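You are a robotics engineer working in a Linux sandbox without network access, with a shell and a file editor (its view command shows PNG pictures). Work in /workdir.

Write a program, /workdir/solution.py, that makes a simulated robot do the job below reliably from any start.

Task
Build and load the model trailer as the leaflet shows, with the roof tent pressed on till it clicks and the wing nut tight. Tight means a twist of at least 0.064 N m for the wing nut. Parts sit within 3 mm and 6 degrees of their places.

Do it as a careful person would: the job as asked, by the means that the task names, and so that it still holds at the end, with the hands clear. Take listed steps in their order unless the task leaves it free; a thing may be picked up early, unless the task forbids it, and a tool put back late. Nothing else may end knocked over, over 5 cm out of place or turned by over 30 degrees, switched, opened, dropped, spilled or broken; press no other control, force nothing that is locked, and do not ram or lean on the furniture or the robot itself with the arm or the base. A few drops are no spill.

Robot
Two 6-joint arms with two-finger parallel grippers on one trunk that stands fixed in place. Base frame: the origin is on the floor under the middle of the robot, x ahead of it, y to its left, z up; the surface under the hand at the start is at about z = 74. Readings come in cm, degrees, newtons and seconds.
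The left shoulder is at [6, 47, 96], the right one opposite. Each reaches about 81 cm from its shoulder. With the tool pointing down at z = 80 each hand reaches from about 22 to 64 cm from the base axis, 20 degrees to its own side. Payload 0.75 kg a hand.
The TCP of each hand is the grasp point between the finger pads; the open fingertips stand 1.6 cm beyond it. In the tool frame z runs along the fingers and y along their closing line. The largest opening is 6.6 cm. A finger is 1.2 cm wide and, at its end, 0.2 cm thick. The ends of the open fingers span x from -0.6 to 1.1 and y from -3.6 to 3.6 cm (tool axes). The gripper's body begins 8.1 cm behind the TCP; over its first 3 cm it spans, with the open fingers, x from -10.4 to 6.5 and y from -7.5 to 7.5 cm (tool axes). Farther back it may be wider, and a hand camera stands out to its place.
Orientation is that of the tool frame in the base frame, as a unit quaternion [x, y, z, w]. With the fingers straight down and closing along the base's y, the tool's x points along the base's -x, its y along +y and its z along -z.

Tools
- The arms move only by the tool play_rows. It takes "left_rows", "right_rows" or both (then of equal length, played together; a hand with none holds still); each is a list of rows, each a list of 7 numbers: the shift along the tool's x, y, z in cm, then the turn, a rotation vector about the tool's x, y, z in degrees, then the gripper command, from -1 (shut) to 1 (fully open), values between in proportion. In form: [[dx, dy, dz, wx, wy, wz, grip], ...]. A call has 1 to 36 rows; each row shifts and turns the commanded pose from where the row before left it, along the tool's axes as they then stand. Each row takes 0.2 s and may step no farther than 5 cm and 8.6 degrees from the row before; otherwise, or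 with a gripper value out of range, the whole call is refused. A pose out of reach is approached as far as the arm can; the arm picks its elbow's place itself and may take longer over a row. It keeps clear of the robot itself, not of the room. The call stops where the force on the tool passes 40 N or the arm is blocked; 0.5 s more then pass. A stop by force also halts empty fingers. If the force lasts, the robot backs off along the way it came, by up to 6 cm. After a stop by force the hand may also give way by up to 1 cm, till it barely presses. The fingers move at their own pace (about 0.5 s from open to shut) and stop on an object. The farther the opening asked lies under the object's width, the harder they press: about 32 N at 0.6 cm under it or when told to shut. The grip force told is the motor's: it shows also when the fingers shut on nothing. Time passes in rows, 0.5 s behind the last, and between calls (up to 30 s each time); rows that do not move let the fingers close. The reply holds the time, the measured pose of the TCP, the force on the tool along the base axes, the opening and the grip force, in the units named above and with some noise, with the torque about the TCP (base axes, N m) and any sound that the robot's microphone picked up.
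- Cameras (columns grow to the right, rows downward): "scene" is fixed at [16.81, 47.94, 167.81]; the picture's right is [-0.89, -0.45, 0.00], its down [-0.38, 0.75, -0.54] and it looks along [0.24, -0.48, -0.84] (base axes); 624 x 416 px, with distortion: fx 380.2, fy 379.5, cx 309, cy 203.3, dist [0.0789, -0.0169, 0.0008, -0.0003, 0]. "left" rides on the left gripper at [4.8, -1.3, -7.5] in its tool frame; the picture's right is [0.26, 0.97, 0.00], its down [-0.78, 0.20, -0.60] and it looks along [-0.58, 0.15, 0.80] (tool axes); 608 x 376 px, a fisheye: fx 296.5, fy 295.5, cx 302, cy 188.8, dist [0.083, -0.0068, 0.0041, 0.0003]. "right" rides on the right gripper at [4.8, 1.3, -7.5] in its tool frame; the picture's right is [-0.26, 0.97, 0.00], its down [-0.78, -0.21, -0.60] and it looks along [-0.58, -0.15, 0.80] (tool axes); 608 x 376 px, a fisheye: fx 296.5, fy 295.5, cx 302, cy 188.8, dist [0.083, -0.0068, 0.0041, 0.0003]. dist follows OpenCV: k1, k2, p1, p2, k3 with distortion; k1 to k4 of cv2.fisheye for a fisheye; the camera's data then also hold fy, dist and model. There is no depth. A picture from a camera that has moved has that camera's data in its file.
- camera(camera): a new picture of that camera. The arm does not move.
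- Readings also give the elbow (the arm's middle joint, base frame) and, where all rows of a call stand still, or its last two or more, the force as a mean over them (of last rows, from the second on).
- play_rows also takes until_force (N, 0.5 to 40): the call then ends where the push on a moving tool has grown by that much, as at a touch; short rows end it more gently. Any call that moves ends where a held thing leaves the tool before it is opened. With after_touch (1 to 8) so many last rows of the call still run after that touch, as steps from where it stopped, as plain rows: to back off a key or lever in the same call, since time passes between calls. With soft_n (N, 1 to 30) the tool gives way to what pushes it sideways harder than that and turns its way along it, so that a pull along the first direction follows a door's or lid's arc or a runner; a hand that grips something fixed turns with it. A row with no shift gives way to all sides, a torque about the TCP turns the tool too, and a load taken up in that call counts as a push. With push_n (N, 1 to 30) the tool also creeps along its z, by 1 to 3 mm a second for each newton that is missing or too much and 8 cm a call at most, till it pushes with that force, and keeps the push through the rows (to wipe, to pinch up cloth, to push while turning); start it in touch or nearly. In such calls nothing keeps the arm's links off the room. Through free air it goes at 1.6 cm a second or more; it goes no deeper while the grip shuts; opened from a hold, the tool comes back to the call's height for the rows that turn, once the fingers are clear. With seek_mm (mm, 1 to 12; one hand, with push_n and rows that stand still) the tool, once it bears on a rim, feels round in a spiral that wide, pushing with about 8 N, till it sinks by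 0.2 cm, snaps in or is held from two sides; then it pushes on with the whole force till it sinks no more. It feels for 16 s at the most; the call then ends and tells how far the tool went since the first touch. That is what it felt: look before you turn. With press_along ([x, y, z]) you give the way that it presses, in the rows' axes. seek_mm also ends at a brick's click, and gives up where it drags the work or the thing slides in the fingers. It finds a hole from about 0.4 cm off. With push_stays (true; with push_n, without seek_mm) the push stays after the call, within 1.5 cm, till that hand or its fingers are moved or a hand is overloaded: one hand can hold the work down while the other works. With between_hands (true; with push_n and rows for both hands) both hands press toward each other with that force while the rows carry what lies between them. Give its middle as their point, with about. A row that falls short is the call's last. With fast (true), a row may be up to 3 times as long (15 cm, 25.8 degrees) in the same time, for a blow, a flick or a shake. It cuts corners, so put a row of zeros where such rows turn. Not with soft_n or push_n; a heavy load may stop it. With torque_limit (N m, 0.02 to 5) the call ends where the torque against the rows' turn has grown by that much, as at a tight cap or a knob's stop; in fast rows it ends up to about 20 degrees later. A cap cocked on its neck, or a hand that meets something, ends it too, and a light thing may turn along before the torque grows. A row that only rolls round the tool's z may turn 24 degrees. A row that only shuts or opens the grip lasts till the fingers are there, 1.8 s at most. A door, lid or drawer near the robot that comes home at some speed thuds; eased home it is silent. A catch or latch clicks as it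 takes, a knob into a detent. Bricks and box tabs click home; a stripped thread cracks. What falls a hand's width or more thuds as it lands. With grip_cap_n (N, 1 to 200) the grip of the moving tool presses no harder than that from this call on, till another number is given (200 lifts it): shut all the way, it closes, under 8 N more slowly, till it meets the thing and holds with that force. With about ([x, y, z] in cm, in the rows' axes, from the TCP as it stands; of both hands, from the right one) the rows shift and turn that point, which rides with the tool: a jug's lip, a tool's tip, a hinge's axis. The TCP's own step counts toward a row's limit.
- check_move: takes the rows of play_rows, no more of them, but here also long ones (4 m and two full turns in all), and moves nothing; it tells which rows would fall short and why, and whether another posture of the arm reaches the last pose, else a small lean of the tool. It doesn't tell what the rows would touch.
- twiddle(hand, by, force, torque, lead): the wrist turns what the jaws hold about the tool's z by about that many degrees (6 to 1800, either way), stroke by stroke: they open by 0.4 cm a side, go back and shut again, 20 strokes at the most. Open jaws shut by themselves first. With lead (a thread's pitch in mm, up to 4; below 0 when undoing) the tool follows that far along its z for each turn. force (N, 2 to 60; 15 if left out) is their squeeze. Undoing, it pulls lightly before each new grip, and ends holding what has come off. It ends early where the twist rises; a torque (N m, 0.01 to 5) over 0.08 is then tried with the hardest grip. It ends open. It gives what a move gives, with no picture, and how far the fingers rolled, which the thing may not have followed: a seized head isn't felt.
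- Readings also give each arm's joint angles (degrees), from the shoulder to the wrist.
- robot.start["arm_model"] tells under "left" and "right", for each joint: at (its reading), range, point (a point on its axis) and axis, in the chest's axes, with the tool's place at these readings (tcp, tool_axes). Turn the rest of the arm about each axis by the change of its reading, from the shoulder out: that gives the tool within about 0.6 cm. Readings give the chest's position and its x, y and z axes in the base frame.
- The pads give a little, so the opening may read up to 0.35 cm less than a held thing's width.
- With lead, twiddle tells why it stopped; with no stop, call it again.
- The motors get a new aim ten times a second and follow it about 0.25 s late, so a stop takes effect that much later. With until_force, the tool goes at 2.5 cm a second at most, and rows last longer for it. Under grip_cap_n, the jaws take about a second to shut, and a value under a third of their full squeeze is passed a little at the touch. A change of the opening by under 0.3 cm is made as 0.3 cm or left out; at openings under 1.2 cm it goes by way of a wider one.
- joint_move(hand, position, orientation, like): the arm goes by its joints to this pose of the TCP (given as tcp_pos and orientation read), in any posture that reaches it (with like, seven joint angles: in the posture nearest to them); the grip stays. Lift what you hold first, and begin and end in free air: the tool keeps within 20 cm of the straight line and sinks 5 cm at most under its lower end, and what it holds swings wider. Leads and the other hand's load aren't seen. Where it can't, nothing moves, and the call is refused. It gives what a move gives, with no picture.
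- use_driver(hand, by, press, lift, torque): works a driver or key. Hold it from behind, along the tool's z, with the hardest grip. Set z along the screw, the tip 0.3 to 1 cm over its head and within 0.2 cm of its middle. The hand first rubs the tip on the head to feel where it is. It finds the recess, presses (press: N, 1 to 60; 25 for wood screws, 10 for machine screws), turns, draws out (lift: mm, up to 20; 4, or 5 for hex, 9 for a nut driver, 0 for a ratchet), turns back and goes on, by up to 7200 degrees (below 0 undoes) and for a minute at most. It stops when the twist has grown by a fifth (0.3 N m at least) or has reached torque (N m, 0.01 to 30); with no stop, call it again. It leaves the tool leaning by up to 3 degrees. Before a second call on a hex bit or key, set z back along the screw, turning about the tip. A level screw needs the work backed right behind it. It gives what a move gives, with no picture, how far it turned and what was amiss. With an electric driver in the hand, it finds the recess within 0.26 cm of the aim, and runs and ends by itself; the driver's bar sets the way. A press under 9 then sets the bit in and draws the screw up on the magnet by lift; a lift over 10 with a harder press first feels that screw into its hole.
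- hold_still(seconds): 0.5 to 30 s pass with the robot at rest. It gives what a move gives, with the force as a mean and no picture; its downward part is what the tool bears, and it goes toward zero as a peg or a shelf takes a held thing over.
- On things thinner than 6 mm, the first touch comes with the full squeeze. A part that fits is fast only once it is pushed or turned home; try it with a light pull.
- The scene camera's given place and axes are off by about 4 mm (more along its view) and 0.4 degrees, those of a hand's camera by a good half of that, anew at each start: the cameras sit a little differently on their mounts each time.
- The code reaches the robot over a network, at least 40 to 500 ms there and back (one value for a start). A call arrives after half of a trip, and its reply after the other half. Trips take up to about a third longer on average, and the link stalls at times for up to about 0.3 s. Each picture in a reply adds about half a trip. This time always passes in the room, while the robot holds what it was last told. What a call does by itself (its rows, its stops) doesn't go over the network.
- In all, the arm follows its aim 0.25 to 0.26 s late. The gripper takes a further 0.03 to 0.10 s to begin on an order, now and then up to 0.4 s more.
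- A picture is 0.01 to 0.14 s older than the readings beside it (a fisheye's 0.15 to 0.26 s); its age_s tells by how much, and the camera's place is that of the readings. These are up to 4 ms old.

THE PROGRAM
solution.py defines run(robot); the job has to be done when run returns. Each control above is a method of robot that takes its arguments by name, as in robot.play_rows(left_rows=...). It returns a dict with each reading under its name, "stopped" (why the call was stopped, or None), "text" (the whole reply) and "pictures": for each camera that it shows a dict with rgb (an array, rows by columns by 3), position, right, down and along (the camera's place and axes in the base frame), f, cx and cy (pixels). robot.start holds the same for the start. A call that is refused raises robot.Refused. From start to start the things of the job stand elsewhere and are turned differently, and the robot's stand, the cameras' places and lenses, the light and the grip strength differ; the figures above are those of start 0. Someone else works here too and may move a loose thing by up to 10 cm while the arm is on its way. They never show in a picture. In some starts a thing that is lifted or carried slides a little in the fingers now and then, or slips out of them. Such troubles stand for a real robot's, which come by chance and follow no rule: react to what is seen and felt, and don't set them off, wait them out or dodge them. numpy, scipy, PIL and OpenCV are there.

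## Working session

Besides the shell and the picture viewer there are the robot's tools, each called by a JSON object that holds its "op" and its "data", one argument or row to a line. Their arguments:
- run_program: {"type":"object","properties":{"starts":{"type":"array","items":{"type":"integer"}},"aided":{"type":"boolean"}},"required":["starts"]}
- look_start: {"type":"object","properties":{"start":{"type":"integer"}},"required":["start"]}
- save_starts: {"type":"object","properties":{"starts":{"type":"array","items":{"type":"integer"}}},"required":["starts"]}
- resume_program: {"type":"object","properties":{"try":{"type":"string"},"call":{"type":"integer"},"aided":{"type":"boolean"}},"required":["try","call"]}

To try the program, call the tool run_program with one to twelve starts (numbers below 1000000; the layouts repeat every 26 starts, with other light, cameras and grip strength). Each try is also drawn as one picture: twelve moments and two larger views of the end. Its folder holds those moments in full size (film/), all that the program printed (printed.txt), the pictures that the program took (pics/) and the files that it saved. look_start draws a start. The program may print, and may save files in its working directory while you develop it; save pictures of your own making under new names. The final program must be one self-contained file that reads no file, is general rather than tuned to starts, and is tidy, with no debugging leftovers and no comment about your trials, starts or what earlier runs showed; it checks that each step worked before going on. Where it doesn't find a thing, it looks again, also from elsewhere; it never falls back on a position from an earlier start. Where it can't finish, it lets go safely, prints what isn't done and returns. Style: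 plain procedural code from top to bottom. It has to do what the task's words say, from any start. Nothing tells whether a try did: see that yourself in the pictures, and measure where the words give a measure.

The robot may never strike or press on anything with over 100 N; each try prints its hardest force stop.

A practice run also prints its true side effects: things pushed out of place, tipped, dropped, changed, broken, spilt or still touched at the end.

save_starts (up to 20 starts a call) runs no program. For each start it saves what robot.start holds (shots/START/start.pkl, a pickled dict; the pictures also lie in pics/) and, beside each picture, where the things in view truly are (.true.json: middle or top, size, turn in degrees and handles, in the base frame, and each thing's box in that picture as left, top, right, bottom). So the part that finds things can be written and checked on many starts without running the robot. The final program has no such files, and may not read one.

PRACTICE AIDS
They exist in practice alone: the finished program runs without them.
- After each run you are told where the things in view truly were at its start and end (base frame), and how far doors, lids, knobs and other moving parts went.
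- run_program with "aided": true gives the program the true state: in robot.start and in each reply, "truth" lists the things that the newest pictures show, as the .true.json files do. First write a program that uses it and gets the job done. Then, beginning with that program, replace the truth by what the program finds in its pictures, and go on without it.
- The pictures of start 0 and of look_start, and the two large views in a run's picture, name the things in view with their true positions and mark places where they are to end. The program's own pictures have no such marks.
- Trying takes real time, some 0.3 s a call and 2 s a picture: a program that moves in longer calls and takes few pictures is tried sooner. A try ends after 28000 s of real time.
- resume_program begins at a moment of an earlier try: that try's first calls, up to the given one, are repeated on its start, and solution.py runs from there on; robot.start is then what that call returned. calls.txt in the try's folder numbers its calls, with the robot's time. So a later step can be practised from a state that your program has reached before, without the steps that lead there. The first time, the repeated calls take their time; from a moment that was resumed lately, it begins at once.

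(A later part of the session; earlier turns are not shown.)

```bash
cd /workdir; cat src/60_plan.py; cat src/25_models.py
```

```text
# ---------------------------------------------------------------------------------------------
# Planning: which hand takes a part how, and where it sets it down on the way if it has to.
# ---------------------------------------------------------------------------------------------
FINGERTIP = np.array([0.4, 0, 1.66])
HAND_CORNERS = np.array([(-0.1, 0, 1.66), (0.92, 0, 1.66), (6.9, 0, -6.3), (-10.8, 0, -9.1)])
ACROSS_X, ACROSS_Y, ACROSS_Z = [turn(2, 90)], [np.eye(4)], [turn(0, 90)]
ALL_ROUND, ASKEW = [turn(2, angle) for angle in range(0, 180, 15)], [turn(0, s * 13) for s in SIDES]
MAKESHIFT = 4.0  # the cost of a grip that only serves to take a part to a better spot or to the other hand
FLAT_GRIPS = ((0.15, MAKESHIFT), (0.0, MAKESHIFT + 1))  # the depths and costs of grips on a thin part that lies flat
GRIPS = {  # closing lines, the width there, points to hold, how far the fingertips go past them, and a cost
    "trailer": [(ACROSS_Y, 1.36, [(-8.2, 3.3, -2.05)], 0.7, 0)],
    "tank": [(ACROSS_Y, 4.2, [(0, 0, 1.85)], 0.3, 0), (ACROSS_X, 5.6, [(0, 0, 1.85)], 0.3, 0.4),
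             (ACROSS_Y, 4.2, [(s * 1.7, 0, 2.3) for s in SIDES], 0.3, 1.5),
             (ACROSS_X, 5.6, [(0, s * 1.0, 2.3) for s in SIDES], 0.3, 1.9), (ALL_ROUND, 1.36, [(0, 0, 3.7)], 0.15, MAKESHIFT)],
    "cooler": [(ACROSS_Y, 4.1, [(0, 0, 1.9)], 0.3, 0), (ACROSS_X, 5.5, [(0, 0, 1.9)], 0.3, 0.4),
               (ACROSS_Y, 4.1, [(s * 1.7, 0, 2.3) for s in SIDES], 0.3, 1.5),
               (ACROSS_X, 5.5, [(0, s * 1.0, 2.3) for s in SIDES], 0.3, 1.9)],
    "chest": [(ACROSS_Y, 3.45, [(0, 0, 1.65)], 0.25, 0), (ACROSS_X, 5.8, [(0, 0, 1.65)], 0.25, 0.6),
              (ACROSS_Y, 3.5, [(s * 1.8, 0, 1.9) for s in SIDES], 0.25, 1.5)],
    "can": [(ACROSS_Y, 1.58, [(0, 0, 2.6)], 0.2, 0), (ACROSS_X, 3.36, [(0, 0, 2.5), (0, 0, 1.2)], 0.1, 0.1),
            (ACROSS_Z, 4.47, [(0, 0, 2.23)], 0.15, 0.5)],
    "bottle": [(ALL_ROUND, 2.16, [(0, 0, 2.2), (0, 0, 1.2)], 0.3, 0), (ACROSS_Z, 4.38, [(0, 0, 2.19)], 0.3, 0.5)],
    "mudguard": [(ACROSS_Y, 2.6, [(0, 0, 2.05)], 0.5, 0), (ACROSS_Y, 2.6, [(s * 1.8, 0, 2.05) for s in SIDES], 0.5, 1.2),
                 (ASKEW, 2.6, [(0, 0, 2.05)], 0.7, MAKESHIFT), (ACROSS_Y, 2.6, [(s * 4.4, 0, 0.12) for s in SIDES], 0.5, MAKESHIFT),
                 (ACROSS_Z, 0.23, [(s * 4.5, 0, 0.12) for s in SIDES], 0.2, MAKESHIFT)],
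    "side": [(ACROSS_Y, 0.56, [(x, 0, 1.7) for x in (0, -2, 2, -4, 4, -6.7, 6.7)], 0.5, 0),
             *((ACROSS_Z, 2.72, [(x, 0, 1.36) for x in (0, -3.6, 3.6, -7.5, 7.5)], depth, cost) for depth, cost in FLAT_GRIPS)],
    "end": [*((ACROSS_Y, 0.56, [(x, 0, z) for x in (0, -1.6, 1.6, -4, 4)], 0.5, cost) for z, cost in ((1.7, 0), (2.3, 0.3))),
            *((ACROSS_Z, 2.72, [(x, 0, 1.36) for x in (-1.4, 1.4, -4.5, 4.5)], depth, cost) for depth, cost in FLAT_GRIPS)],
    "hoop": [(ACROSS_Y, 0.86, [(x, 0, 6.9) for x in (0, -1.8, 1.8, -5.2, 5.2)], 0.7, 0),
             *((ACROSS_X, 0.86, [(s * 5.6, 0, z) for s in SIDES for z in (2.2, 4.8)], 0.15 + depth, cost) for depth, cost in FLAT_GRIPS),
             *((ACROSS_Z, 0.83, [(x, 0, 6.92) for x in (0, -1.8, 1.8)], 0.15 + depth, cost) for depth, cost in FLAT_GRIPS)],
    "rack": [(ACROSS_X, 0.45, [(x, y, 0.85) for x in (-5.07, 5.07) for y in (0, -2.2, 2.2)], 0.45, 0)],
    "wheel": [(ALL_ROUND, 5.66, [(0, 0, 1.1)], 0.35, 0)],
    "tent": [(ACROSS_Y, 5.18, [(0, 0, 1.45)], 0.35, 0), (ACROSS_Y, 5.18, [(s * 2.9, 0, 1.45) for s in SIDES], 0.35, 1.5),
             (ACROSS_Z, 2.38, [(s * 3.0, t * 1.4, 1.19) for s in SIDES for t in SIDES], 0.3, MAKESHIFT)],
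    "nut": [(ACROSS_X, 3.02, [(0, 0, 1.1)], 0.65, 0), (ACROSS_X, 3.02, [(0, 0, 1.3)], 0.2, 1.5),
            (ACROSS_Y, 1.26, [(0, 0, 0.6)], 0.25, 1.0)]}
LET_GO = {"mudguard": 0.5, "nut": 0.45}  # how high over its seat the hand stops lowering a part
CRAMPED = (7.0, 1.0, 0.3, 0.0)
PLAY_TO_TAKE, PLAY_TO_LEAVE, RELAY_COST, HANDOVER_COST = 0.8, 0.4, 2.0, 14.0
HANDOVER_RUN = 14  # how far the hands come and go straight at a handover
IN_THE_AIR = np.array([frame((x, y, 102), rotation) for x in (31, 38) for y in (-8, 0, 8)
                       for rotation in Rotation.random(3000, random_state=0).as_matrix()])
TABLE_EDGE, STRIP = -21.0, -19.2  # along the board's x: the table's edge, and a line on the table before the board


def strikes_body(points):
    """Whether any of these points in the tool's frame lies within the gripper's body."""
    x, z = points[:, 0], points[:, 2]
    return np.any((-11 < x) & (x < 7) & (z < np.where(x < -2.8, -9, -6.3)))


def grasps_of(kind, points):
    """The tool's frames in the part's frame, with the widths that they hold and their costs."""
    leans, tip = np.r_[-60:61:5, 70:291:10], FINGERTIP * (0.25 if kind == "nut" else 1, 1, 1)
    entries = [(frame(point) @ line @ turn(2, flip) @ turn(1, 180 + lean) @ frame((0, 0, depth) - tip),
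                width, cost + 0.1 * np.hypot(*point[:2]))
               for lines, width, holds, depth, cost in GRIPS[kind]
               for line in lines for flip in (0, 180) for point in holds for lean in leans]
    entries = [entry for entry in entries if not strikes_body(carry(inverse(entry[0]), points[::3]))]
    return dict(zip(("poses", "widths", "costs"), map(np.array, zip(*entries))))


def hold_costs(poses, part, lift=3.0):
    """For each pose of a part, each hand and each grasp: how hard it is to hold the part so and lift it."""
    grasps = part["grasps"]
    costs = np.full((len(poses), len(HANDS), len(grasps["costs"])), np.inf)
    for pose, row in zip(poses, costs):
        upward = pose[2] @ grasps["poses"]
        lean = np.degrees(np.arccos(np.clip(-upward[:, 2], -1, 1)))
        usable = (lean < 56) & (np.abs(upward[:, 1]) < 0.45)
        usable &= (upward[:, :3] @ HAND_CORNERS.T).min(1) + upward[:, 3] > carry(pose, part["skin"])[:, 2].min() + 0.1
        tools = pose @ grasps["poses"][usable]
        for k, hand in enumerate(HANDS):
            row[k, usable] = strain(hand, np.stack([tools, raised(tools, lift)])).mean(0)
        row += (lean / 45) ** 2 + grasps["costs"] / 2
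    return costs


def seat_costs(poses, part):
    """The same for poses on the trailer, where the nut has to be held by its wings from straight above."""
    grasps = part["grasps"]
    if part["kind"] != "nut":
        return np.where(grasps["costs"] < MAKESHIFT, hold_costs(poses, part), np.inf)
    axial = (grasps["poses"][:, 2, 2] < -0.999) & (grasps["widths"] == grasps["widths"].max())
    return np.where(axial, hold_costs(poses, part, 1.0), np.inf)


def likenesses(part, pose):
    """The poses in which a part looks and fits the same."""
    step = 15 if part["kind"] in (*ROUND, "nut") else 360 if part["kind"] == "rack" else 180
    return [pose @ turn(2, angle) for angle in range(0, 360, step)]


def relay_poses(job, part, space):
    """Free poses for a part, upright or lying as it does now: some where both hands reach, some near it."""
    board, up = job["board"]["pose"], part["pose"][2, :3]
    lanes = np.r_[np.arange(-12.5, 13, 1.5), [] if part["kind"] in ROUND else STRIP]
    spots = carry(board, [(x, y, 0) for x in lanes for y in np.arange(-38.5, 39, 1.5)])
    spots[:, 2] = ground_height(job, spots)
    shared = np.max([np.linalg.norm((spots - SHOULDERS[hand])[:, :2], axis=1) for hand in HANDS], axis=0)
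    near = np.linalg.norm(spots - part["pose"][:3, 3], axis=1) + 99 * (spots[:, 2] < board[2, 3])
    rests = [] if part["kind"] in ("side", "end", "hoop") else [np.eye(4)]
    if up[2] < 0.7:
        axis = np.eye(3)[np.abs(up).argmax()] * np.sign(up[np.abs(up).argmax()])
        rests.append(frame(rotation=Rotation.align_vectors([(0, 0, 1)], [axis])[0].as_matrix()))
    poses = []
    for rest in rests:
        rest = rest @ frame(-part["skin"].mean(0))
        rest = raised(rest, -carry(rest, part["skin"])[:, 2].min())
        turned = [turn(2, yaw_of(board) + yaw) @ rest for yaw in range(0, 360, 15)]
        outlines = [carry(pose, np.vstack([part["skin"][::3], *part["shape"]["solids"]])) * (1, 1, 0) for pose in turned]
        for order, count in ((shared, 4), (near, 2)):
            taken = []
            for spot in spots[np.argsort(order)]:
                level = 2 if spot[2] == board[2, 3] else 1
                if any(np.linalg.norm(spot - other) < 4 for other in taken) or headroom(space[level], spot[None]) < -0.7:
                    continue
                free = [frame(spot) @ pose for pose, outline in zip(turned, outlines)
                        if headroom(space[level], spot + outline) > -0.7 and ground_height(job, spot + outline).min() == spot[2]]
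                poses, taken = poses + free, taken + [spot] * bool(free)
                if len(taken) == count:
                    break
    return poses


def cramping(job, space, part, pose, index, play):
    """What it costs for lack of room to have the open fingers round a part, at one of its grasps."""
    top = carry(pose, part["skin"])[:, 2].max()
    width, pose = part["grasps"]["widths"][index], pose @ part["grasps"]["poses"][index]
    fingers = finger_points(job, min(WIDE_OPEN, width + play))
    if not all(clearance(job, space, raised(backed(pose, distance), 0.3), fingers[::4]) for distance in (3, 6)):
        return np.inf
    between = carry(pose, finger_points(job, 0, width / 2)[::3])
    if np.any((between[:, 2] > top + 1.5) & (heights_over(space[0], between) < 0)):
        return np.inf
    level = clearance(job, space, pose, fingers)
    if level == 0 and clearance(job, space, raised(pose, 0.25), finger_points(job, width + play / 2)) == 0:
        return np.inf
    return CRAMPED[level]


def move_of(part, hand, index, goal, then):
    """A hand takes the part to a goal; then is "seat", "rest" or the move of the other hand that takes it over."""
    return {"hand": hand, "grasp": part["grasps"]["poses"][index], "width": part["grasps"]["widths"][index],
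            "goal": goal, "then": then}


def air_costs(move):
    """How hard it is for a hand to come to its grasp from its own side, with the part at each pose in the air."""
    tools, side = IN_THE_AIR @ move["grasp"], 1 if move["hand"] == "left" else -1
    usable, costs = (side * tools[:, 1, 2] < -0.45) & (tools[:, 2, 2] < 0.1), np.full(len(tools), np.inf, np.float32)
    costs[usable] = strain(move["hand"], np.stack([tools[usable], backed(tools[usable], HANDOVER_RUN)])).mean(0)
    return costs


def handover(job, move, takers):
    """Completes a move by the best of the takers: moves of the other hand with their costs. Gives its cost too."""
    def sweep(move, runs):
        points = np.vstack([finger_points(job, move["width"] + 1)[::3], job["gripper"]["body"][::2]])
        return np.vstack([carry(backed(move["grasp"], run), points) for run in runs])

    giving, giver = air_costs(move), KDTree(sweep(move, (0, 3, 6)))
    options = [((giving + costs).min(), (giving + costs).argmin(), taker) for costs, taker in takers]
    for cost, at, taker in sorted((option for option in options if option[0] < np.inf), key=lambda option: option[0]):
        if all(giver.query(sweep(taker, [run]), distance_upper_bound=1.7)[0].min() == np.inf for run in (0, 3, 6)):
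            return cost, {**move, "goal": IN_THE_AIR[at], "then": taker}
    return np.inf, None


def takers_of(job, space, part, goals):
    """For each hand, its best moves after a handover: to the seat, or else back to the other hand."""
    grasps, costs, takers = part["grasps"], 1.5 * seat_costs(goals, part), {hand: [] for hand in HANDS}
    for k, hand in enumerate(HANDS):
        for index in np.argsort(costs[:, k].min(0))[:150]:
            move = move_of(part, hand, index, goals[costs[:, k, index].argmin()], "seat")
            cost = costs[:, k, index].min() + cramping(job, space, part, move["goal"], index, PLAY_TO_LEAVE)
            takers[hand] += [(cost + air_costs(move), move)] if cost < np.inf else []
    usual = np.flatnonzero((grasps["costs"] < MAKESHIFT) & (grasps["poses"][:, 2, 2] < -0.7))
    for hand in [hand for hand in HANDS if not takers[hand]]:
        for index in usual[::1 + len(usual) // 100]:
            cost, move = handover(job, move_of(part, hand, index, None, None), takers[other_hand(hand)])
            takers[hand] += [(cost + RELAY_COST + air_costs(move), move)] if move else []
    return takers


def plan_move(job, part, goals):
    """The first move of the cheapest way of a part to one of some poses, or None if there is no way.
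    Node 0 is where the part is; then come the goals, a handover in the air, and the spots to rest it on."""
    grasps, space = part["grasps"], height_map(job, [part["name"]])
    poses = [part["pose"], *goals, np.eye(4), *relay_poses(job, part, space)]
    costs, air, first = hold_costs(poses, part), 1 + len(goals), 2 + len(goals)
    for hand, grasp in part["failed"]:
        unlike = np.linalg.norm((grasps["poses"] - grasp) * (1, 1, 1, 0.3), axis=(1, 2))
        costs[0, HANDS.index(hand)] += np.exp(-(unlike / 0.6) ** 2)
    costs[1:air], costs[air] = 1.5 * seat_costs(goals, part), HANDOVER_COST
    checked, takers, handovers = np.zeros(costs.shape[::2], bool), {}, {}
    while True:
        values = [np.r_[np.inf, np.zeros(air), np.full(len(poses) - first, np.inf)]]
        for _ in range(2):
            onward = (costs + values[-1][:, None, None]).min(0)
            values.append(np.r_[values[0][:first], (costs[first:] + onward).min((1, 2)) + RELAY_COST])
        node, legs, unchecked = 0, [], set()
        for value in values[::-1]:
            onward = costs + value[:, None, None]
            totals = costs[node] + onward.min(0)
            ranked = [(node, onward[:, hand, grasp].argmin(), hand, grasp, totals[hand, grasp])
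                      for hand, grasp in zip(*np.unravel_index(np.argsort(totals, axis=None)[:40], totals.shape))
                      if totals[hand, grasp] < np.inf]
            if not ranked:
                return None
            legs.append(ranked[0])
            if not checked[ranked[0][:2], ranked[0][3]].all():
                unchecked |= {(end, grasp) for *ends, _, grasp, _ in ranked for end in ends if not checked[end, grasp]}
            node = ranked[0][1]
            if node < first:
                break
        if not unchecked:
            _, node, hand, grasp, cost = legs[0]
            trace("  plan", cost, [int(leg[1] >= air) + int(leg[1] > air) for leg in legs], len(handovers))
            if node == air:
                return handovers[hand, grasp]
            return move_of(part, HANDS[hand], grasp, poses[node], "seat" if node < air else "rest")
        for node, grasp in {(node, grasp) for node, grasp in unchecked if node != air}:
            play = PLAY_TO_LEAVE if 0 < node < air else PLAY_TO_TAKE
            costs[node, :, grasp] += cramping(job, space, part, poses[node], grasp, play)
            checked[node, grasp] = True
        for _, grasp in unchecked if all(node == air for node, _ in unchecked) else ():
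            takers = takers or takers_of(job, space, part, goals)
            for k, hand in enumerate(HANDS):
                cost, handovers[k, grasp] = handover(job, move_of(part, hand, grasp, None, None), takers[other_hand(hand)])
                costs[air, k, grasp] += cost
            checked[air, grasp] = True


def free_shifts(job, part):
    """The level shifts, shortest first, that take a part near the ground to a free spot without pushing anything."""
    points = carry(raised(part["pose"], 0.5), part["skin"])
    beside = height_map(job, [part["name"]], (0, points[:, 2].max()))[0]
    touching = (heights_over(beside, points) < 0).sum()
    for distance, bearing in product(range(1, 13), range(0, 360, 20)):
        way = np.arange(distance, 0, -0.5)[:, None] * turn(2, bearing)[:3, 0]
        if headroom(beside, points + way[0]) > 0 and all((heights_over(beside, points + shift) < 0).sum() <= touching for shift in way):
            yield way[0]


def way_out(job, part):
    """The shortest shift that takes a part on the ground from under an overhang, or None."""
    points, ground = carry(part["pose"], part["skin"]), job["board"]["pose"][2, 3]
    above = height_map(job, [part["name"]], (ground + 2.5, np.inf))[1]
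    outline = points * (1, 1, 0) + (0, 0, ground + 1.8)
    if points[:, 2].min() > ground + 2 or headroom(above, outline) > 0:
        return None
    return next((shift for shift in free_shifts(job, part) if headroom(above, outline + shift) > 0), None)


def grip_cost(job, space, part, pose):
    """The cost of the best way to grip a part at a pose."""
    costs, best = hold_costs([pose], part)[0].min(0), np.inf
    for index in np.argsort(costs)[:60]:
        if costs[index] < best:
            best = min(best, costs[index] + cramping(job, space, part, pose, index, PLAY_TO_TAKE))
    return best


def better_spots(job, part):
    """The shifts over the board or table after which a part is easier to grip, best first."""
    space, points = height_map(job, [part["name"]]), carry(part["pose"], part["skin"])
    now, ground, options = grip_cost(job, space, part, part["pose"]), ground_height(job, points).min(), []
    for shift in free_shifts(job, part):
        distance, there = np.linalg.norm(shift), points + 1.2 * shift
        on_table = carry(inverse(job["board"]["pose"]), there)[:, 0].min() > TABLE_EDGE
        if round(distance) % 2 == 0 and on_table and ground_height(job, there).min() >= ground:
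            options.append((grip_cost(job, space, part, frame(shift) @ part["pose"]) + 0.15 * distance, shift))
    return [shift for cost, shift in sorted(options, key=lambda option: option[0]) if cost < now - 1]
# ---------------------------------------------------------------------------------------------
# The kit and the gripper. A part's origin is the middle of the face that it stands on.
# Each model gives its solids, its painted outlines and its screens.
# ---------------------------------------------------------------------------------------------
SIDES = (-1, 1)
TABLE_HEIGHT, BOARD_THICK, BOARD_HALF, DECK_HEIGHT = 74.0, 0.85, (16.5, 41.0), 6.24


def pocket(x, y, z, half_x, half_y, high):
    """Four low ribs, chamfered on the inside, round the place of a part."""
    play, outer = 0.11, 0.4
    section = ((play, 0), (outer, 0), (outer, high), (0.23, high), (play, high - 0.2))
    ribs = [[(t * 0.7 * half_x, s * (half_y + d), h) for d, h in section for t in SIDES] for s in SIDES]
    ribs += [[(s * (half_x + d), t * 0.7 * half_y, h) for d, h in section for t in SIDES] for s in SIDES]
    return [np.array(rib) + (x, y, z) for rib in ribs]


def trailer_model():
    """The origin is the middle of the deck's top; y points to the hitch."""
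    high, tray, bracket, tray_x, hitch_x, bracket_y = 0.5, -0.6, -1.8, 4.4, 0.68, 0.68
    solids = [slab(6.2, 10.0, -1.2, 0), block(-tray_x, tray_x, 10, 16.6, -1.2, tray),
              block(-hitch_x, hitch_x, 20.1, 22.25, -1.6, -0.3, 0.14)]
    solids += pocket(0, 5.6, 0, 2.8, 2.1, high) + pocket(0, 0, 0, 2.7, 2.0, high)
    solids += pocket(0, -5.6, 0, 2.9, 1.7, high)
    cup_y, cup_z = 15.0, 0.05
    marks = [circle_mark(0, cup_y, cup_z, 1.17), circle_mark(0, cup_y, cup_z, 1.45)]
    screens = [lathe(0, 18.6, [(0.35, -6.2), (0.35, 0.9)], 6), lathe(0, 21.7, [(0.4, -0.5), (0.4, 0.7)], 6)]
    screens += [slab(0.75, 0.75, -6.2, -5.9) + (x, y, 0) for x, y in ((0, 18.6), (-4.4, -8.5), (4.4, -8.5))]
    for s in SIDES:
        solids += pocket(s * 2.7, 12.7, tray, 0.8, 1.7, 0.48)
        solids.append(strut((s * 3.4, 16.6), (s * 0.65, 20.2), 0.7, -1.4, -1.0))
        for y in (3.3, -5.3):
            solids += [block(s * 6, s * 9.4, y - bracket_y, y + bracket_y, -2.3, bracket), peg(s * 8.0, y, bracket, 1.06, 0.22)]
        marks += [circle_mark(s * x, t * y, 0, 0.33) for t in SIDES for x, y in ((5.6, 9.4), (3.0, 9.4), (5.6, 5.5))]
        screens.append(lathe(0, 0, [(2.85, -1.1), (2.85, 1.1)], 12)[:, ::-1] + (s * 7.9, -1, -3.4))
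    return solids, marks, screens


def board_model():
    """The board with its holders, and the leaflet behind it. The origin is the middle of the board's top."""
    solids, marks, wide, high = [slab(*BOARD_HALF, -BOARD_THICK, 0)], [], 0.8, 1.25
    for x, y, half in ((-12.5, -10.05, 6.37), (-12.5, 10.97, 6.37), (-13.0, -27.55, 3.88), (-8.0, -27.55, 3.88),
                       (-3.0, -25.53, 6.49), (1.8, -25.53, 6.49)):
        solids.append(block(x - wide, x + wide, y - half, y + half, 0, high))
        marks += [circle_mark(x, y + s * (half - 0.88), high, 0.32) for s in SIDES]
    solids += [block(6.0, 15.0, y - 0.5, y + 0.5, 0, 1.0) for y in (-34.55, -23.53)]
    leaflet = [block(21.5 + 0.3 * z, 42, -31, 17, z, z + 4) for z in range(-1, 30, 4)]
    return solids, marks, leaflet


def tank_model():
    half_y, top, cap = 2.1, 3.45, 0.68
    solids = [slab(2.8, half_y, 0, top, 0.44), lathe(0, 0, [(cap, top), (cap, 3.87)])]
    return solids, [mark for s in SIDES for mark in strap_marks(s * 1.6, 0.35, half_y + 0.03, 0.3, top + 0.02)], []


def cooler_model():
    grip, latch = 0.85, 0.3
    solids = [slab(2.7, 2.0, 0, 2.85, 0.25), slab(2.75, 2.05, 2.78, 3.42, 0.16)]
    solids += [block(s * 2.6, s * 2.76, -grip, grip, 2.0, 2.3) for s in SIDES]
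    solids += [block(-latch, latch, s * 1.9, s * 2.1, 2.4, 3.1) for s in SIDES]
    return solids, [], []


def chest_model():
    solids = [slab(2.9, 1.7, 0, 2.78, 0.22), slab(1.2, 0.2, 2.75, 3.05)]
    solids += [block(t * 1.31, t * 1.89, s * 1.6, s * 1.76, 1.5, 2.4) for s in SIDES for t in SIDES]
    return solids, [], []


def can_model():
    return [slab(1.68, 0.79, 0, 3.9, 0.22), slab(1.07, 0.18, 4.15, 4.47)], [], []


def bottle_model():
    radius, collar, top = 1.08, 0.7, 4.38
    body = lathe(0, 0, [(0.92, 0), (radius, 0.15), (radius, 2.95), (0.97, 3.3), (0.6, 3.65)], 24)
    return [body, lathe(0, 0, [(collar, 3.65), (collar, top)])], [circle_mark(0, 0, top, 0.48)], []


def mudguard_model():
    half_y, thick, foot, crown, top = 1.3, 0.23, 3.8, 2.5, 2.17
    solids, marks = [slab(crown, half_y, top - thick, top)], []
    for s in SIDES:
        solids.append(block(s * foot, s * 5.12, -half_y, half_y, 0, thick))
        slope = ((foot, thick), (foot, 0), (foot - thick, 0), (crown, top), (crown - thick, top - thick))
        solids.append(np.array([(s * x, t * half_y, z) for x, z in slope for t in SIDES]))
        marks.append(circle_mark(s * 4.3, 0, thick, 0.27))
    return solids, marks, []


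def panel_model(half_x, peg_x):
    half_y, top = 0.28, 2.72
    solids = [slab(half_x, half_y, 0, top)] + [peg(s * peg_x, 0, 0, -1.1, 0.27) for s in SIDES]
    return solids, [mark for s in SIDES for mark in strap_marks(s * peg_x, 0.56, half_y + 0.01, 0, top + 0.02)], []


def side_model():
    return panel_model(8.77, 5.5)


def end_model():
    return panel_model(4.97, 3.0)


def hoop_model():
    leg, half, under, top = 5.6, 0.43, 6.5, 7.33
    solids = [slab(leg + half, half, under, top)]
    for s in SIDES:
        solids += [block(s * (leg - half), s * (leg + half), -half, half, 0, under),
                   peg(s * leg, 0, 0, -1.1, 0.27), peg(s * 3.4, 0, top, 1.0, 0.25)]
    return solids, [], []


def rack_model():
    """The stud stands at -y, the tent's pocket at +y."""
    top, plate, inner, end, bar, stud = 0.3, 3.1, 4.85, 10.1, 8.7, 0.23
    solids = [slab(plate, bar, 0, top), lathe(0, -5.22, [(stud, top), (stud, 3.45)], 10)]
    solids += pocket(0, 3.7, top, 2.58, 4.42, 0.5)
    marks = []
    for s in SIDES:
        solids += [block(-inner, inner, s * bar, s * end, 0, top), block(s * inner, s * 5.3, -end, end, 0, 1.35)]
        solids += [block(s * plate, s * inner, t * 4.25, t * 4.8, 0, top) for t in SIDES]
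        marks += [circle_mark(s * 3.4, t * 9.4, top, 0.31) for t in SIDES]
    return solids, marks, []


def tent_model():
    half_y, top, base = 2.59, 2.38, 0.55
    solids = [slab(4.35, 2.55, 0, base), slab(4.35, half_y, base, top, 0.48)]
    return solids, [mark for s in SIDES for mark in strap_marks(s * 2.4, 0.22, half_y + 0.02, 0.6, top + 0.02)], []


def wheel_model():
    radius, side, top, shoulder = 2.83, 2.55, 2.22, 0.32
    tyre = lathe(0, 0, [(side, 0), (radius, shoulder), (radius, top - shoulder), (side, top)], 32)
    marks = [circle_mark(0, 0, top, 1.46, 24), circle_mark(0, 0, top, 0.28)]
    return [tyre], marks + [(points * (1, 1, 0), (0, 0, -1)) for points, _ in marks], []


def nut_model():
    radius, top, tip, half, ear = 0.63, 1.0, 1.51, 0.17, 1.66
    wing = ((0.6, 0.15), (tip, 0.7), (tip, ear), (1.02, ear), (0.6, top))
    solids = [lathe(0, 0, [(radius, 0), (radius, top)])]
    solids += [np.array([(s * x, t * half, z) for x, z in wing for t in SIDES]) for s in SIDES]
    return solids, [circle_mark(0, 0, top, 0.25)], []


def finger_model(side):
    """The lines of a finger that the hand's camera sees; in the tool's frame, the gripper shut."""
    def pad(x, z):
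        return x, side * (0.17 - 0.099 * z), z

    face = np.array([pad(1.86, -3.3), pad(0.92, 1.66), pad(-0.09, 1.67), pad(-2.28, -4.39)])
    slot = np.array([pad(1.12, -4.43), pad(0.27, -0.12), pad(-1.57, -5.2)])
    screws = [np.array([pad(x, z) for x, z, _ in circle_mark(at, -6.17, 0, 0.1, 8)[0]]) for at in (1.26, 0.06)]
    back = np.array([(0.9, side * 0.26, 1.58), (1.51, side * 1.54, -1.44)])
    return [], [(line, (0, -side, 0)) for line in (face, slot, *screws)] + [(back, (1, 0, 0))], []


def finger_solids(side):
    def pad(x, z, depth=0.0):
        return x, side * (0.17 - 0.1 * z + depth), z

    wedge = [pad(0.92, 1.66), pad(-0.09, 1.66), pad(2.1, -4.4), pad(-2.55, -5.1),
             pad(0.9, 1.6, 0.2), pad(-0.09, 1.6, 0.2), pad(1.95, -3.4, 1.9), pad(-2.2, -4.6, 2.0)]
    bulge = [(x, side * y, z) for x, z, _ in ring(1.75, -4.9, 0, 1.1, 10) for y in (0.6, 2.75)]
    return [np.array(wedge), np.array(bulge), block(-2.3, 2.0, side * 0.7, side * 2.8, -7.2, -4.6)]
```

```bash
cd /workdir/runs; ls -d 030*; ls 030_start160; cat 030_start160/printed.txt | tail -20; awk '/CHECKPOINT 5 /,/CHECKPOINT 8 /' 030_start160/trace.txt | grep -v "^   try" | cut -c1-200 | head -120
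```

```text
030_start158
030_start159
030_start160
030_start161
030_start162
030_start163
030_start164
030_start165
030_start166
030_start167
030_start168
030_start169
calls.txt
ck_1001.pkl
ck_1114.pkl
ck_1148.pkl
ck_125.pkl
ck_1274.pkl
ck_327.pkl
ck_36.pkl
ck_361.pkl
ck_404.pkl
ck_473.pkl
ck_514.pkl
ck_581.pkl
ck_612.pkl
ck_721.pkl
ck_753.pkl
ck_785.pkl
ck_818.pkl
ck_883.pkl
ck_961.pkl
film
film.png
fits.pkl
log.pkl
pics
printed.txt
solution.py
trace.txt
began 17:50:00
The trailer is built: the tent clicked and the wing nut is tight.
ended 18:37:24 calls 1276 real 2844 in robot 2462 cpu 201
[473] CHECKPOINT 5 time 743.40 real 1291.67
[473]   plan 0.45 [0] 0
[473] MOVE can 2 left True 1.58 lean 14.95 15.00 [0.76 0.   3.91] [49.36  3.76 80.37] 743.40
[476]    sight can 2 0.83 45.06 [-0.1   0.09 -0.15  0.18 -1.48  1.34]
[479]    sight can 2 0.87 46.68 [ 0.03  0.   -0.   -0.76  0.1  -0.16]
[482]    in [-0.02 -0.03  0.08 -0.01  0.05  0.28]
[483]    shut 1.50 1.58 25.80
[486]    load can 2 0.82 53.17 [ 0.03  0.04 -0.16 -1.85 -3.01 -0.01]
[486]    trailer 0.66 331.94 [ 0.05 -0.01 -0.12  0.63  0.55 -0.04]
[486]     carrier 0.73 287.71 [-0.03  0.02 -0.   -0.03 -0.41 -0.02]
[489]    load can 2 0.79 51.25 [-0.    0.01  0.01 -0.01  0.    0.06]
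[489]    trailer 0.60 303.95 [ 0.08 -0.03  0.03 -0.02  0.19  0.14]
[489]     carrier 0.70 282.63 [-0.03  0.02  0.02 -0.08 -0.51 -0.02]
[489]   over 0.95 [ 0.22 -0.03  0.83  0.36 -0.37 -0.07]
[491]   ready 0 0.04 [-0.03 -0.01  0.72 -0.04  0.14  0.09]
[492]   lowered 0.32 [ 0.04  0.01  0.38 -0.19  0.03  0.  ] [1.3, -1.2, 0.9]
[493]   lowered -0.15 [-0.06 -0.11  0.38 -0.49  0.26  0.09] [-3.4, 2.9, 0.9]
[494]    load can 2 0.83 50.36 [-0.01 -0.    0.01  0.23  0.31  0.15]
[494]    trailer 0.59 301.81 [ 0.01 -0.03 -0.02 -0.03  0.81 -0.13]
[494]     carrier 0.68 273.75 [-0.03  0.02 -0.02  0.04 -0.39  0.02]
[494]   in? 0.13 0.46 [-0.05 -0.12  0.43 -1.18  0.57  0.12]
[494]   MISSED can 2 False
[497]   POST 49 5.50 0.0 [-0.16  0.61 -0.78] 13.16
[501]    load can 2 0.75 42.25 [-0.02  0.    0.01  0.26 -0.86  0.07]
[501]    trailer 0.59 303.38 [ 0.02  0.02  0.02 -0.07  0.22  0.08]
[501]     carrier 0.69 287.30 [-0.03  0.02  0.01 -0.04 -0.43 -0.03]
[502]    trailer 0.64 747.12 [ 0.08  0.03  0.15 -0.29  0.49 -0.22]
[502]     carrier 0.64 402.38 [-0.01 -0.01  0.02  0.01 -0.32  0.15]
[502]    across False 0.72 37.48 [-0.03 -0.07  0.01 -0.89  0.59  0.38]
[502]   over 0.95 [ 0.14  0.13  0.71 -0.61 -0.66  0.26]
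[504]   ready 0 0.05 [ 0.02 -0.04  0.92 -0.12  0.04 -0.21]
[505]   lowered 0.32 [ 0.03 -0.16  0.44  0.06  0.04  0.17] [-0.1, 0.7, 3.2]
[506]   lowered -0.15 [-0.1  -0.1   0.29 -0.    0.08  0.2 ] [1.8, -0.7, 3.8]
[507]    load can 2 0.80 44.93 [-0.02  0.04  0.02 -1.04 -0.8   0.14]
[507]    trailer 0.57 292.54 [ 0.05 -0.04  0.    0.09  0.62 -0.01]
[507]     carrier 0.65 260.83 [-0.03  0.02 -0.02  0.06 -0.47  0.03]
[508]    trailer 0.66 766.86 [ 0.05  0.07  0.16 -0.46  0.36 -0.24]
[508]     carrier 0.65 406.59 [-0.01 -0.    0.02 -0.04 -0.3   0.15]
[508]    across False 0.62 29.29 [-0.03 -0.09  0.02 -1.07  0.42  0.35]
[508]   in? 0.12 0.29 [-0.07 -0.1   0.28 -0.27 -0.14  0.07]
[514]    trailer 0.70 439.39 [ 0.08 -0.01  0.01 -0.09  0.08  0.15]
[514]     carrier 0.72 405.98 [-0.02  0.01 -0.01  0.01 -0.33 -0.04]
[514]    sight can 2 0.76 41.78 [0.19 0.02 0.04 0.15 0.47 1.84]
[514]    sight can 2 0.88 45.27 [ 0.12  0.11 -0.04  1.73  0.59  1.01]
[514]   seated? 0.88 0.19 [ 0.12  0.11 -0.04  1.73  0.59  1.01]
[514] CHECKPOINT 6 time 801.50 real 1391.65
[514]   plan 0.05 [0] 0
[514] MOVE can 1 left True 1.58 lean 5.11 5.00 [-0.53  0.    4.02] [44.06  3.77 80.37] 801.50
[516]    sight can 1 0.91 58.11 [-0.1   0.19 -0.2   1.16  4.24 -0.6 ]
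[519]    sight can 1 0.80 48.12 [ 0.    0.01  0.02 -0.96  0.13  0.38]
[523]    in [ 0.08 -0.06  0.1  -0.1   0.11  0.08]
[524]    shut 1.50 1.58 25.90
[527]    load can 1 0.75 51.93 [ 0.12 -0.03 -0.25  0.43  3.08 -0.65]
[527]    trailer 0.65 191.34 [-0.02 -0.    0.01  0.02  0.23 -0.17]
[527]     carrier 0.79 165.04 [-0.01 -0.   -0.06  0.25  0.03 -0.02]
[530]    load can 1 0.78 54.06 [ 0.    0.01 -0.01 -0.35  1.22  0.2 ]
[530]    trailer 0.60 173.24 [ 0.01 -0.02 -0.    0.13 -0.35 -0.01]
[530]     carrier 0.78 164.24 [ 0.   -0.   -0.1   0.64  0.05  0.02]
[530]   over 0.95 [-0.04  0.19  1.06 -0.35 -1.87 -0.04]
[532]   ready 0 0.02 [-0.03  0.01  0.75 -0.17 -0.04  0.12]
[533]   lowered 0.32 [ 0.16  0.04  0.61  0.07 -0.31  0.13] [-0.8, 0.7, 1.4]
[534]   lowered -0.15 [ 0.17  0.16  0.39  0.37 -0.35  0.21] [-7.2, 7.8, 6.1]
[535]    load can 1 0.72 50.36 [-0.04  0.    0.04  0.37  1.19  0.25]
[535]    trailer 0.57 148.37 [ 0.03  0.03  0.1  -0.75 -0.1   0.16]
[535]     carrier 0.75 146.84 [ 0.01 -0.   -0.14  0.89  0.14  0.01]
[535]   in? 0.27 0.41 [ 0.19  0.18  0.36  0.78 -1.68 -0.22]
[535]   MISSED can 1 False
[538]   POST 26 6.54 0.0 [ 0.55  0.55 -0.63] 17.74
[542]    load can 1 0.81 56.63 [ 0.02 -0.01 -0.03  0.   -0.53 -0.11]
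[542]    trailer 0.64 187.64 [-0.07  0.02  0.11 -0.55  0.   -0.16]
[542]     carrier 0.81 169.95 [-0.01 -0.   -0.13  0.66 -0.16 -0.03]
[543]    trailer 0.71 600.48 [-0.05 -0.02  0.21 -1.48  0.03 -0.23]
[543]     carrier 0.71 261.54 [ 0.    0.01 -0.01  0.01 -0.05  0.09]
[543]    across False 0.76 22.80 [-0.02  0.03  0.1   0.13  0.32 -0.1 ]
[543]   over 0.95 [-0.   -0.17  1.21 -0.41  0.88  0.48]
[548]   ready 1 0.07 [-0.04  0.06  0.97  0.18 -0.28 -0.13]
[549]   lowered 0.32 [ 0.27  0.3   0.63  0.45 -0.73  0.11] [3.2, -3.7, 1.3]
[550]   lowered -0.15 [ 0.25  0.31  0.54  0.62 -0.91  0.12] [7.5, -6.7, 11.2]
[551]    load can 1 0.76 52.92 [-0.01  0.04  0.13 -0.05  0.77  0.22]
[551]    trailer 0.58 151.24 [ 0.02 -0.02  0.14 -0.99  0.11  0.09]
[551]     carrier 0.74 146.20 [ 0.   -0.   -0.17  0.98  0.06  0.02]
[552]    trailer 0.70 587.85 [-0.06 -0.    0.25 -1.49 -0.14 -0.32]
[552]     carrier 0.69 255.66 [ 0.    0.01 -0.01  0.01 -0.05  0.1 ]
[552]    across False 0.88 24.15 [-0.02  0.04  0.1   0.52  0.03 -0.12]
[552]   in? 0.39 0.60 [ 0.22  0.31  0.54  1.27 -1.65 -0.32]
[552]   MISSED can 1 False
[556]    load can 1 0.80 55.13 [ 0.02  0.02  0.11 -0.46  0.26  0.02]
[556]    trailer 0.64 184.56 [ 0.03 -0.01  0.15 -0.63  0.04 -0.01]
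[556]     carrier 0.80 170.80 [ 0.   -0.   -0.08  0.44  0.    0.01]
[557]    trailer 0.72 606.97 [-0.09 -0.    0.2  -1.33 -0.21 -0.36]
[557]     carrier 0.72 270.72 [ 0.01  0.01 -0.01  0.02 -0.04  0.1 ]
[557]    across False 0.81 22.65 [-0.01  0.06  0.13  0.62  0.04 -0.12]
[557]   over 0.95 [-0.01  0.2   1.09  0.3  -0.07  0.08]
[571]   ready 4 0.09 [-0.05  0.07  0.66  0.15  0.07 -0.47]
[572]   lowered 0.32 [-0.03  0.    0.1   0.07 -0.13 -0.13] [-2.7, 4.2, 1.5]
[573]   lowered -0.15 [-0.03  0.01  0.09  0.1  -0.16 -0.03] [-0.8, 0.4, 4.0]
[574]    load can 1 0.79 51.56 [ 0.02  0.03  0.11 -0.76  0.18 -0.31]
[574]    trailer 0.54 149.75 [-0.01 -0.01  0.08 -0.66 -0.2  -0.03]
[574]     carrier 0.69 144.43 [-0.   -0.   -0.15  0.87  0.01  0.  ]
[575]    trailer 0.72 598.66 [-0.09  0.01  0.25 -1.49  0.03 -0.33]
[575]     carrier 0.71 254.02 [ 0.    0.02 -0.01  0.   -0.05  0.08]
[575]    across False 0.85 15.13 [-0.03 -0.01  0.07 -0.72  0.31 -0.01]
[575]   in? 0.08 0.11 [-0.04 -0.06  0.08 -1.56 -0.25  0.31]
[581]    trailer 0.64 272.52 [ 0.07  0.    0.19 -0.91  0.1   0.  ]
[581]     carrier 0.68 240.25 [-0.01 -0.   -0.11  0.4  -0.03 -0.05]
[581]    sight can 1 0.87 47.33 [ 0.06 -0.01 -0.05  0.48 -0.08 -0.43]
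[581]    sight can 1 0.87 50.70 [ 0.05 -0.05 -0.   -0.7  -0.96 -0.21]
[581]   seated? 0.87 0.08 [ 0.05 -0.05 -0.   -0.7  -0.96 -0.21]
[581] CHECKPOINT 7 time 885.20 real 1517.59
[581]   plan 0.37 [0] 0
[581] MOVE bottle 1 left True 2.16 lean 4.66 5.00 [-0.26  0.45  3.52] [46.83  6.04 80.37] 885.20
[583]    sight bottle 1 0.86 47.55 [ 0.02  0.02 -0.01  0.33 -0.09  0.  ]
[586]    sight bottle 1 0.87 46.71 [ 0.06 -0.09  0.06 -0.13 -0.23 -0.  ]
[590]    in [ 0.07 -0.02  0.05  0.07  0.05 -0.06]
[591]    shut 2.05 2.16 25.80
[595]    load bottle 1 0.83 50.36 [-0.02 -0.01 -0.19 -0.12  0.79 -0.01]
[595]    trailer 0.65 580.12 [ 0.06  0.07 -0.05  0.15  0.1   0.17]
[595]     carrier 0.77 311.63 [-0.04  0.02  0.02 -0.11 -0.04 -0.1 ]
[598]    load bottle 1 0.82 49.24 [ 0.01  0.01 -0.01 -0.11  0.03 -0.01]
[598]    trailer 0.61 438.04 [ 0.02 -0.    0.1  -0.3   0.27  0.15]
```

```bash
cd /workdir/runs; awk '/CHECKPOINT 2 /,/CHECKPOINT 4 /' 030_start168/trace.txt | grep -v "^   try" | cut -c1-200 | head -100
```

```text
[245] CHECKPOINT 2 time 423.40 real 771.47
[245]   plan 1.66 [0] 0
[245] MOVE tank 1 left True 5.60 lean 24.27 25.00 [0.   0.94 2.91] [45.92 -4.65 81.01] 423.40
[247]    sight tank 1 0.88 134.61 [ 0.12 -0.13 -0.01  0.23  0.29 -0.23]
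[250]    sight tank 1 0.92 129.21 [ 0.    0.    0.03 -0.16 -0.01  0.11]
[252]    in [-0.02 -0.05  0.09 -0.07 -0.07  0.1 ]
[253]    shut 5.48 5.60 33.10
[256]    load tank 1 0.82 113.13 [-0.07  0.03 -0.03 -0.54 -0.35  0.01]
[256]    trailer 0.61 535.84 [ 0.    0.   -0.02 -0.34  0.05 -0.11]
[256]     carrier 0.56 350.82 [ 0.01  0.01 -0.01 -0.03 -0.29  0.01]
[259]    load tank 1 0.80 111.12 [-0.   -0.   -0.    0.03 -0.1  -0.04]
[259]    trailer 0.63 492.40 [-0.04  0.03  0.01  0.06  0.33 -0.03]
[259]     carrier 0.59 358.13 [-0.    0.   -0.02  0.05 -0.25 -0.02]
[259]   over 0.95 [-0.12  0.14  0.6   0.39  0.07 -0.26]
[264]   ready 1 0.09 [-0.04  0.07  1.    0.23  0.11 -0.13]
[265]   lowered 0.32 [ 0.16 -0.03  0.65 -0.12 -0.42 -0.16] [0.6, -2.0, 1.6]
[266]   lowered -0.15 [ 0.13 -0.07  0.28 -0.39 -0.11 -0.02] [-4.2, 5.9, 6.4]
[267]    load tank 1 0.76 105.11 [-0.   -0.    0.    0.01 -0.04  0.04]
[267]    trailer 0.62 483.22 [ 0.06  0.   -0.02 -0.02  0.18  0.1 ]
[267]     carrier 0.59 350.74 [-0.    0.   -0.02  0.03 -0.26 -0.01]
[267]   in? 0.12 0.33 [ 0.08 -0.08  0.31 -0.36 -0.05 -0.14]
[272]    trailer 0.67 590.85 [ 0.04 -0.07  0.08  0.26  0.48 -0.07]
[272]     carrier 0.66 458.60 [-0.    0.   -0.03  0.08 -0.26 -0.  ]
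[272]    sight tank 1 0.76 110.47 [-0.02  0.13 -0.17 -0.05 -0.38 -0.27]
[272]    sight tank 1 0.85 122.89 [ 0.05  0.05  0.1  -0.27 -0.29 -0.43]
[272]   seated? 0.85 0.12 [ 0.05  0.05  0.1  -0.27 -0.29 -0.43]
[272] CHECKPOINT 3 time 467.90 real 832.64
[272]   plan 3.33 [2, 0] 0
[272] MOVE cooler 1 left False 5.50 lean 21.02 20.00 [0.   0.09 3.31] [26.58 -0.26 73.92] 467.90
[274]    sight cooler 1 0.94 98.72 [-0.01  0.22  0.01  0.32  1.58  0.3 ]
[277]    sight cooler 1 0.87 97.61 [-0.01 -0.01 -0.   -0.05  0.14 -0.09]
[280]    in [-0.05  0.04 -0.05 -0.03 -0.37  0.07]
[281]    shut 5.39 5.50 33.10
[285]    load cooler 1 0.91 100.84 [ 0.04 -0.02 -0.    0.59 -0.45  0.21]
[287]    down [ 0.    0.08 -0.2  -0.09  0.06  0.01]
[291]   plan 0.50 [0] 0
[291] MOVE cooler 1 right True 5.50 lean 0.00 0.00 [0.   0.4  3.26] [ 45.93 -10.27  81.01] 501.40
[294]    sight cooler 1 0.90 84.42 [ 0.2  -0.02 -0.01 -1.98 -0.36 -0.06]
[297]    sight cooler 1 0.75 75.62 [ 0.01 -0.    0.01 -0.17 -0.14 -0.12]
[299]    in [-0.06  0.01  0.08 -0.36 -0.3  -0.19]
[300]    shut 5.28 5.50 33.20
[303]    load cooler 1 0.81 79.44 [ 0.05 -0.   -0.05 -0.17 -1.63  0.2 ]
[303]    trailer 0.71 605.70 [ 0.03 -0.04  0.05 -0.18  0.7   0.1 ]
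[303]     carrier 0.64 297.30 [-0.01 -0.02 -0.01 -0.03 -0.2  -0.1 ]
[306]    load cooler 1 0.84 82.53 [ 0.    0.01 -0.01 -0.17  0.17  0.01]
[306]    trailer 0.70 547.98 [0.01 0.07 0.03 0.09 0.23 0.05]
[306]     carrier 0.62 267.43 [-0.   -0.02 -0.01  0.03 -0.22 -0.04]
[306]   over 0.95 [-0.06 -0.05  0.91 -0.16  0.33 -0.28]
[307]   ready 0 0.08 [ 0.07 -0.01  0.82 -0.29 -0.21 -0.02]
[308]   lowered 0.32 [-0.06 -0.01  0.13 -0.11  0.3  -0.14] [-8.2, -7.2, 0.2]
[309]   lowered -0.15 [ 0.06  0.04 -0.01 -0.04 -0.04 -0.05] [4.7, 4.9, 6.8]
[310]    load cooler 1 0.83 82.23 [ 0.    0.   -0.    0.01 -0.03 -0.02]
[310]    trailer 0.70 537.20 [ 0.01 -0.01 -0.02 -0.07  0.18  0.07]
[310]     carrier 0.64 269.25 [-0.   -0.02 -0.01  0.04 -0.21 -0.04]
[310]   in? 0.08 0.02 [ 0.05  0.06  0.02  0.01 -0.01 -0.06]
[315]    trailer 0.71 729.61 [0.01 0.01 0.03 0.01 0.18 0.1 ]
[315]     carrier 0.64 350.69 [-0.   -0.02 -0.01  0.02 -0.17 -0.05]
[315]    sight cooler 1 0.88 81.65 [ 0.03 -0.04 -0.05 -2.65 -0.78  0.02]
[315]    sight cooler 1 0.88 82.01 [ 0.07  0.02 -0.03 -2.65 -0.78 -0.04]
[315]   seated? 0.88 0.09 [ 0.07  0.02 -0.03 -2.65 -0.78 -0.04]
[315] CHECKPOINT 4 time 539.50 real 938.34
```

```bash
cd /workdir/dev; cat ov.py; cat n1.py; cat st.py; ls ../runs/030_start168/film ../runs/030_start168/pics | head -40
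```

```text
from st import *
import sys,lib
def fits_of(run):
    d,L=load_log(run);out=[]
    with open(d+'/fits.pkl','rb') as f:
        while True:
            try: out.append(pickle.load(f))
            except EOFError: break
    return d,L,out
def view_of(job,d,L,fit):
    p=with_pictures(d,fit['call'],L[fit['call']][2])['pictures'][fit['by']]
    v=make_view(p,fit['camera']);v['tool']=fit['tool'];v['by']=fit['by'];v['width']=fit['width']
    v['hand']=[(job['gripper']['fingers'][s],fit['tool']@frame((0,s*fit['width']/2,0)),0.1) for s in SIDES]
    return v
if __name__=='__main__':
    run=sys.argv[1];d,L,F=fits_of(run);job=job_at(run,40);ims=[];sc=int(sys.argv[3]) if len(sys.argv)>3 else 3
    box=eval(sys.argv[4]) if len(sys.argv)>4 else (0,0,608,376)
    for c in eval(sys.argv[2]):
        fs=[f for f in F if f['call']==c];v=view_of(job,d,L,fs[0]);items=[]
        for t in job['things']: t['pose'],t['seat']=fs[-1]['things'][t['name']]
        for f in fs:
            if f['label']=='trailer': items.append((loaded_trailer(job),f['pose']))
            else: items.append((thing(job,f['label'].split(' ',1)[1])['shape'],f['pose'],(0,255,255)))
        im=draw(v,items,sc,others=[(i[0],i[1],-0.02) for i in items])
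        ims.append(label(im[box[1]*sc:box[3]*sc,box[0]*sc:box[2]*sc].copy(),c))
    tile(ims,int(sys.argv[5]) if len(sys.argv)>5 else 1)
from ov import *
for run in sys.argv[1:]:
    d,L,F=fits_of(run);job=job_at(run,40)
    nut=thing(job,'nut 1');done=set()
    for f in F:
        if f['label']!='sight nut 1' or f['call'] in done: continue
        done.add(f['call'])
        v=view_of(job,d,L,f)
        for t in job['things']: t['pose'],t['seat']=f['things'][t['name']]
        p=nut['pose'];out=[]
        for yaw in range(0,180,30):
            g=p@turn(2,yaw)
            fit=fit_pose(v,nut['shape'],g,doubt_about(nut,g,0.15,8)+wrist_doubt(v,g,0.06,0.15),blockers(job,nut))
            out.append(f"{fit['match']:.2f}/{fit['count']:.0f}/{yaw_of(inverse(p)@fit['pose']):.0f}")
        print(run,f['call'],f"z {p[2,3]:.1f} was {f['match']:.2f}/{f['count']:.0f} |",*out,flush=True)
from lib import *
def job_at(run,call=10**9):
    """job at the last checkpoint <= call, with later sightings"""
    d,L=load_log(run)
    n=max(k for k in (int(p.split('_')[-1][:-4]) for p in _g.glob(d+'/ck_*.pkl')) if k<=call)
    kept=pickle.load(open(f'{d}/ck_{n}.pkl','rb'))
    global measure_mount
    import lib
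    old=lib.measure_mount;lib.measure_mount=lambda *a:None
    class R: start=L[0][2]
    job=lib.new_job(R);lib.measure_mount=old
    poses=kept.pop('poses');job.update(kept)
    for p in job['lenses'].values(): p['rgb']=np.zeros((376,608,3),np.uint8)
    for a in job['arms'].values(): a.setdefault('posts',[])
    for t in job['things']: t['pose'],t['seat']=poses[t['name']]
    if call>n and _o.path.exists(d+'/fits.pkl'):
        with open(d+'/fits.pkl','rb') as f:
            while True:
                try: fit=pickle.load(f)
                except EOFError: break
                if n<fit['call']<=call:
                    for t in job['things']: t['pose'],t['seat']=fit['things'][t['name']]
    return job
import glob as _g, os as _o
def thing(job,name): return next(t for t in job['things'] if t['name']==name)
def top(job,out='/workdir/v/a.png',extra=()):
    h=height_map(job)[0];im=cv2.applyColorMap(np.clip((h-73.5)*22,0,255).astype(np.uint8),cv2.COLORMAP_TURBO)
    for pts,c in extra:
        for p in pts: cv2.circle(im,tuple(np.round((p[1::-1]-MAP_CORNER[::-1])/CELL).astype(int)),1,c,-1)
    im=im[50:750,150:1350][::-1,::-1].copy()
    if out: cv2.imwrite(out,im)
    return im
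../runs/030_start168/film:
00_0s.png
01_60s.png
02_135s.png
03_216s.png
04_326s.png
05_508s.png
06_700s.png
07_1016s.png
08_1187s.png
09_1463s.png
10_1724s.png
11_2070s.png

../runs/030_start168/pics:
000_left.json
000_left.png
000_right.json
000_right.png
000_scene.json
000_scene.png
004_right.json
004_right.png
007_right.json
007_right.png
010_right.json
010_right.png
013_right.json
013_right.png
015_right.json
015_right.png
018_right.json
018_right.png
020_right.json
020_right.png
024_left.json
024_left.png
027_left.json
027_left.png
029_left.json
```

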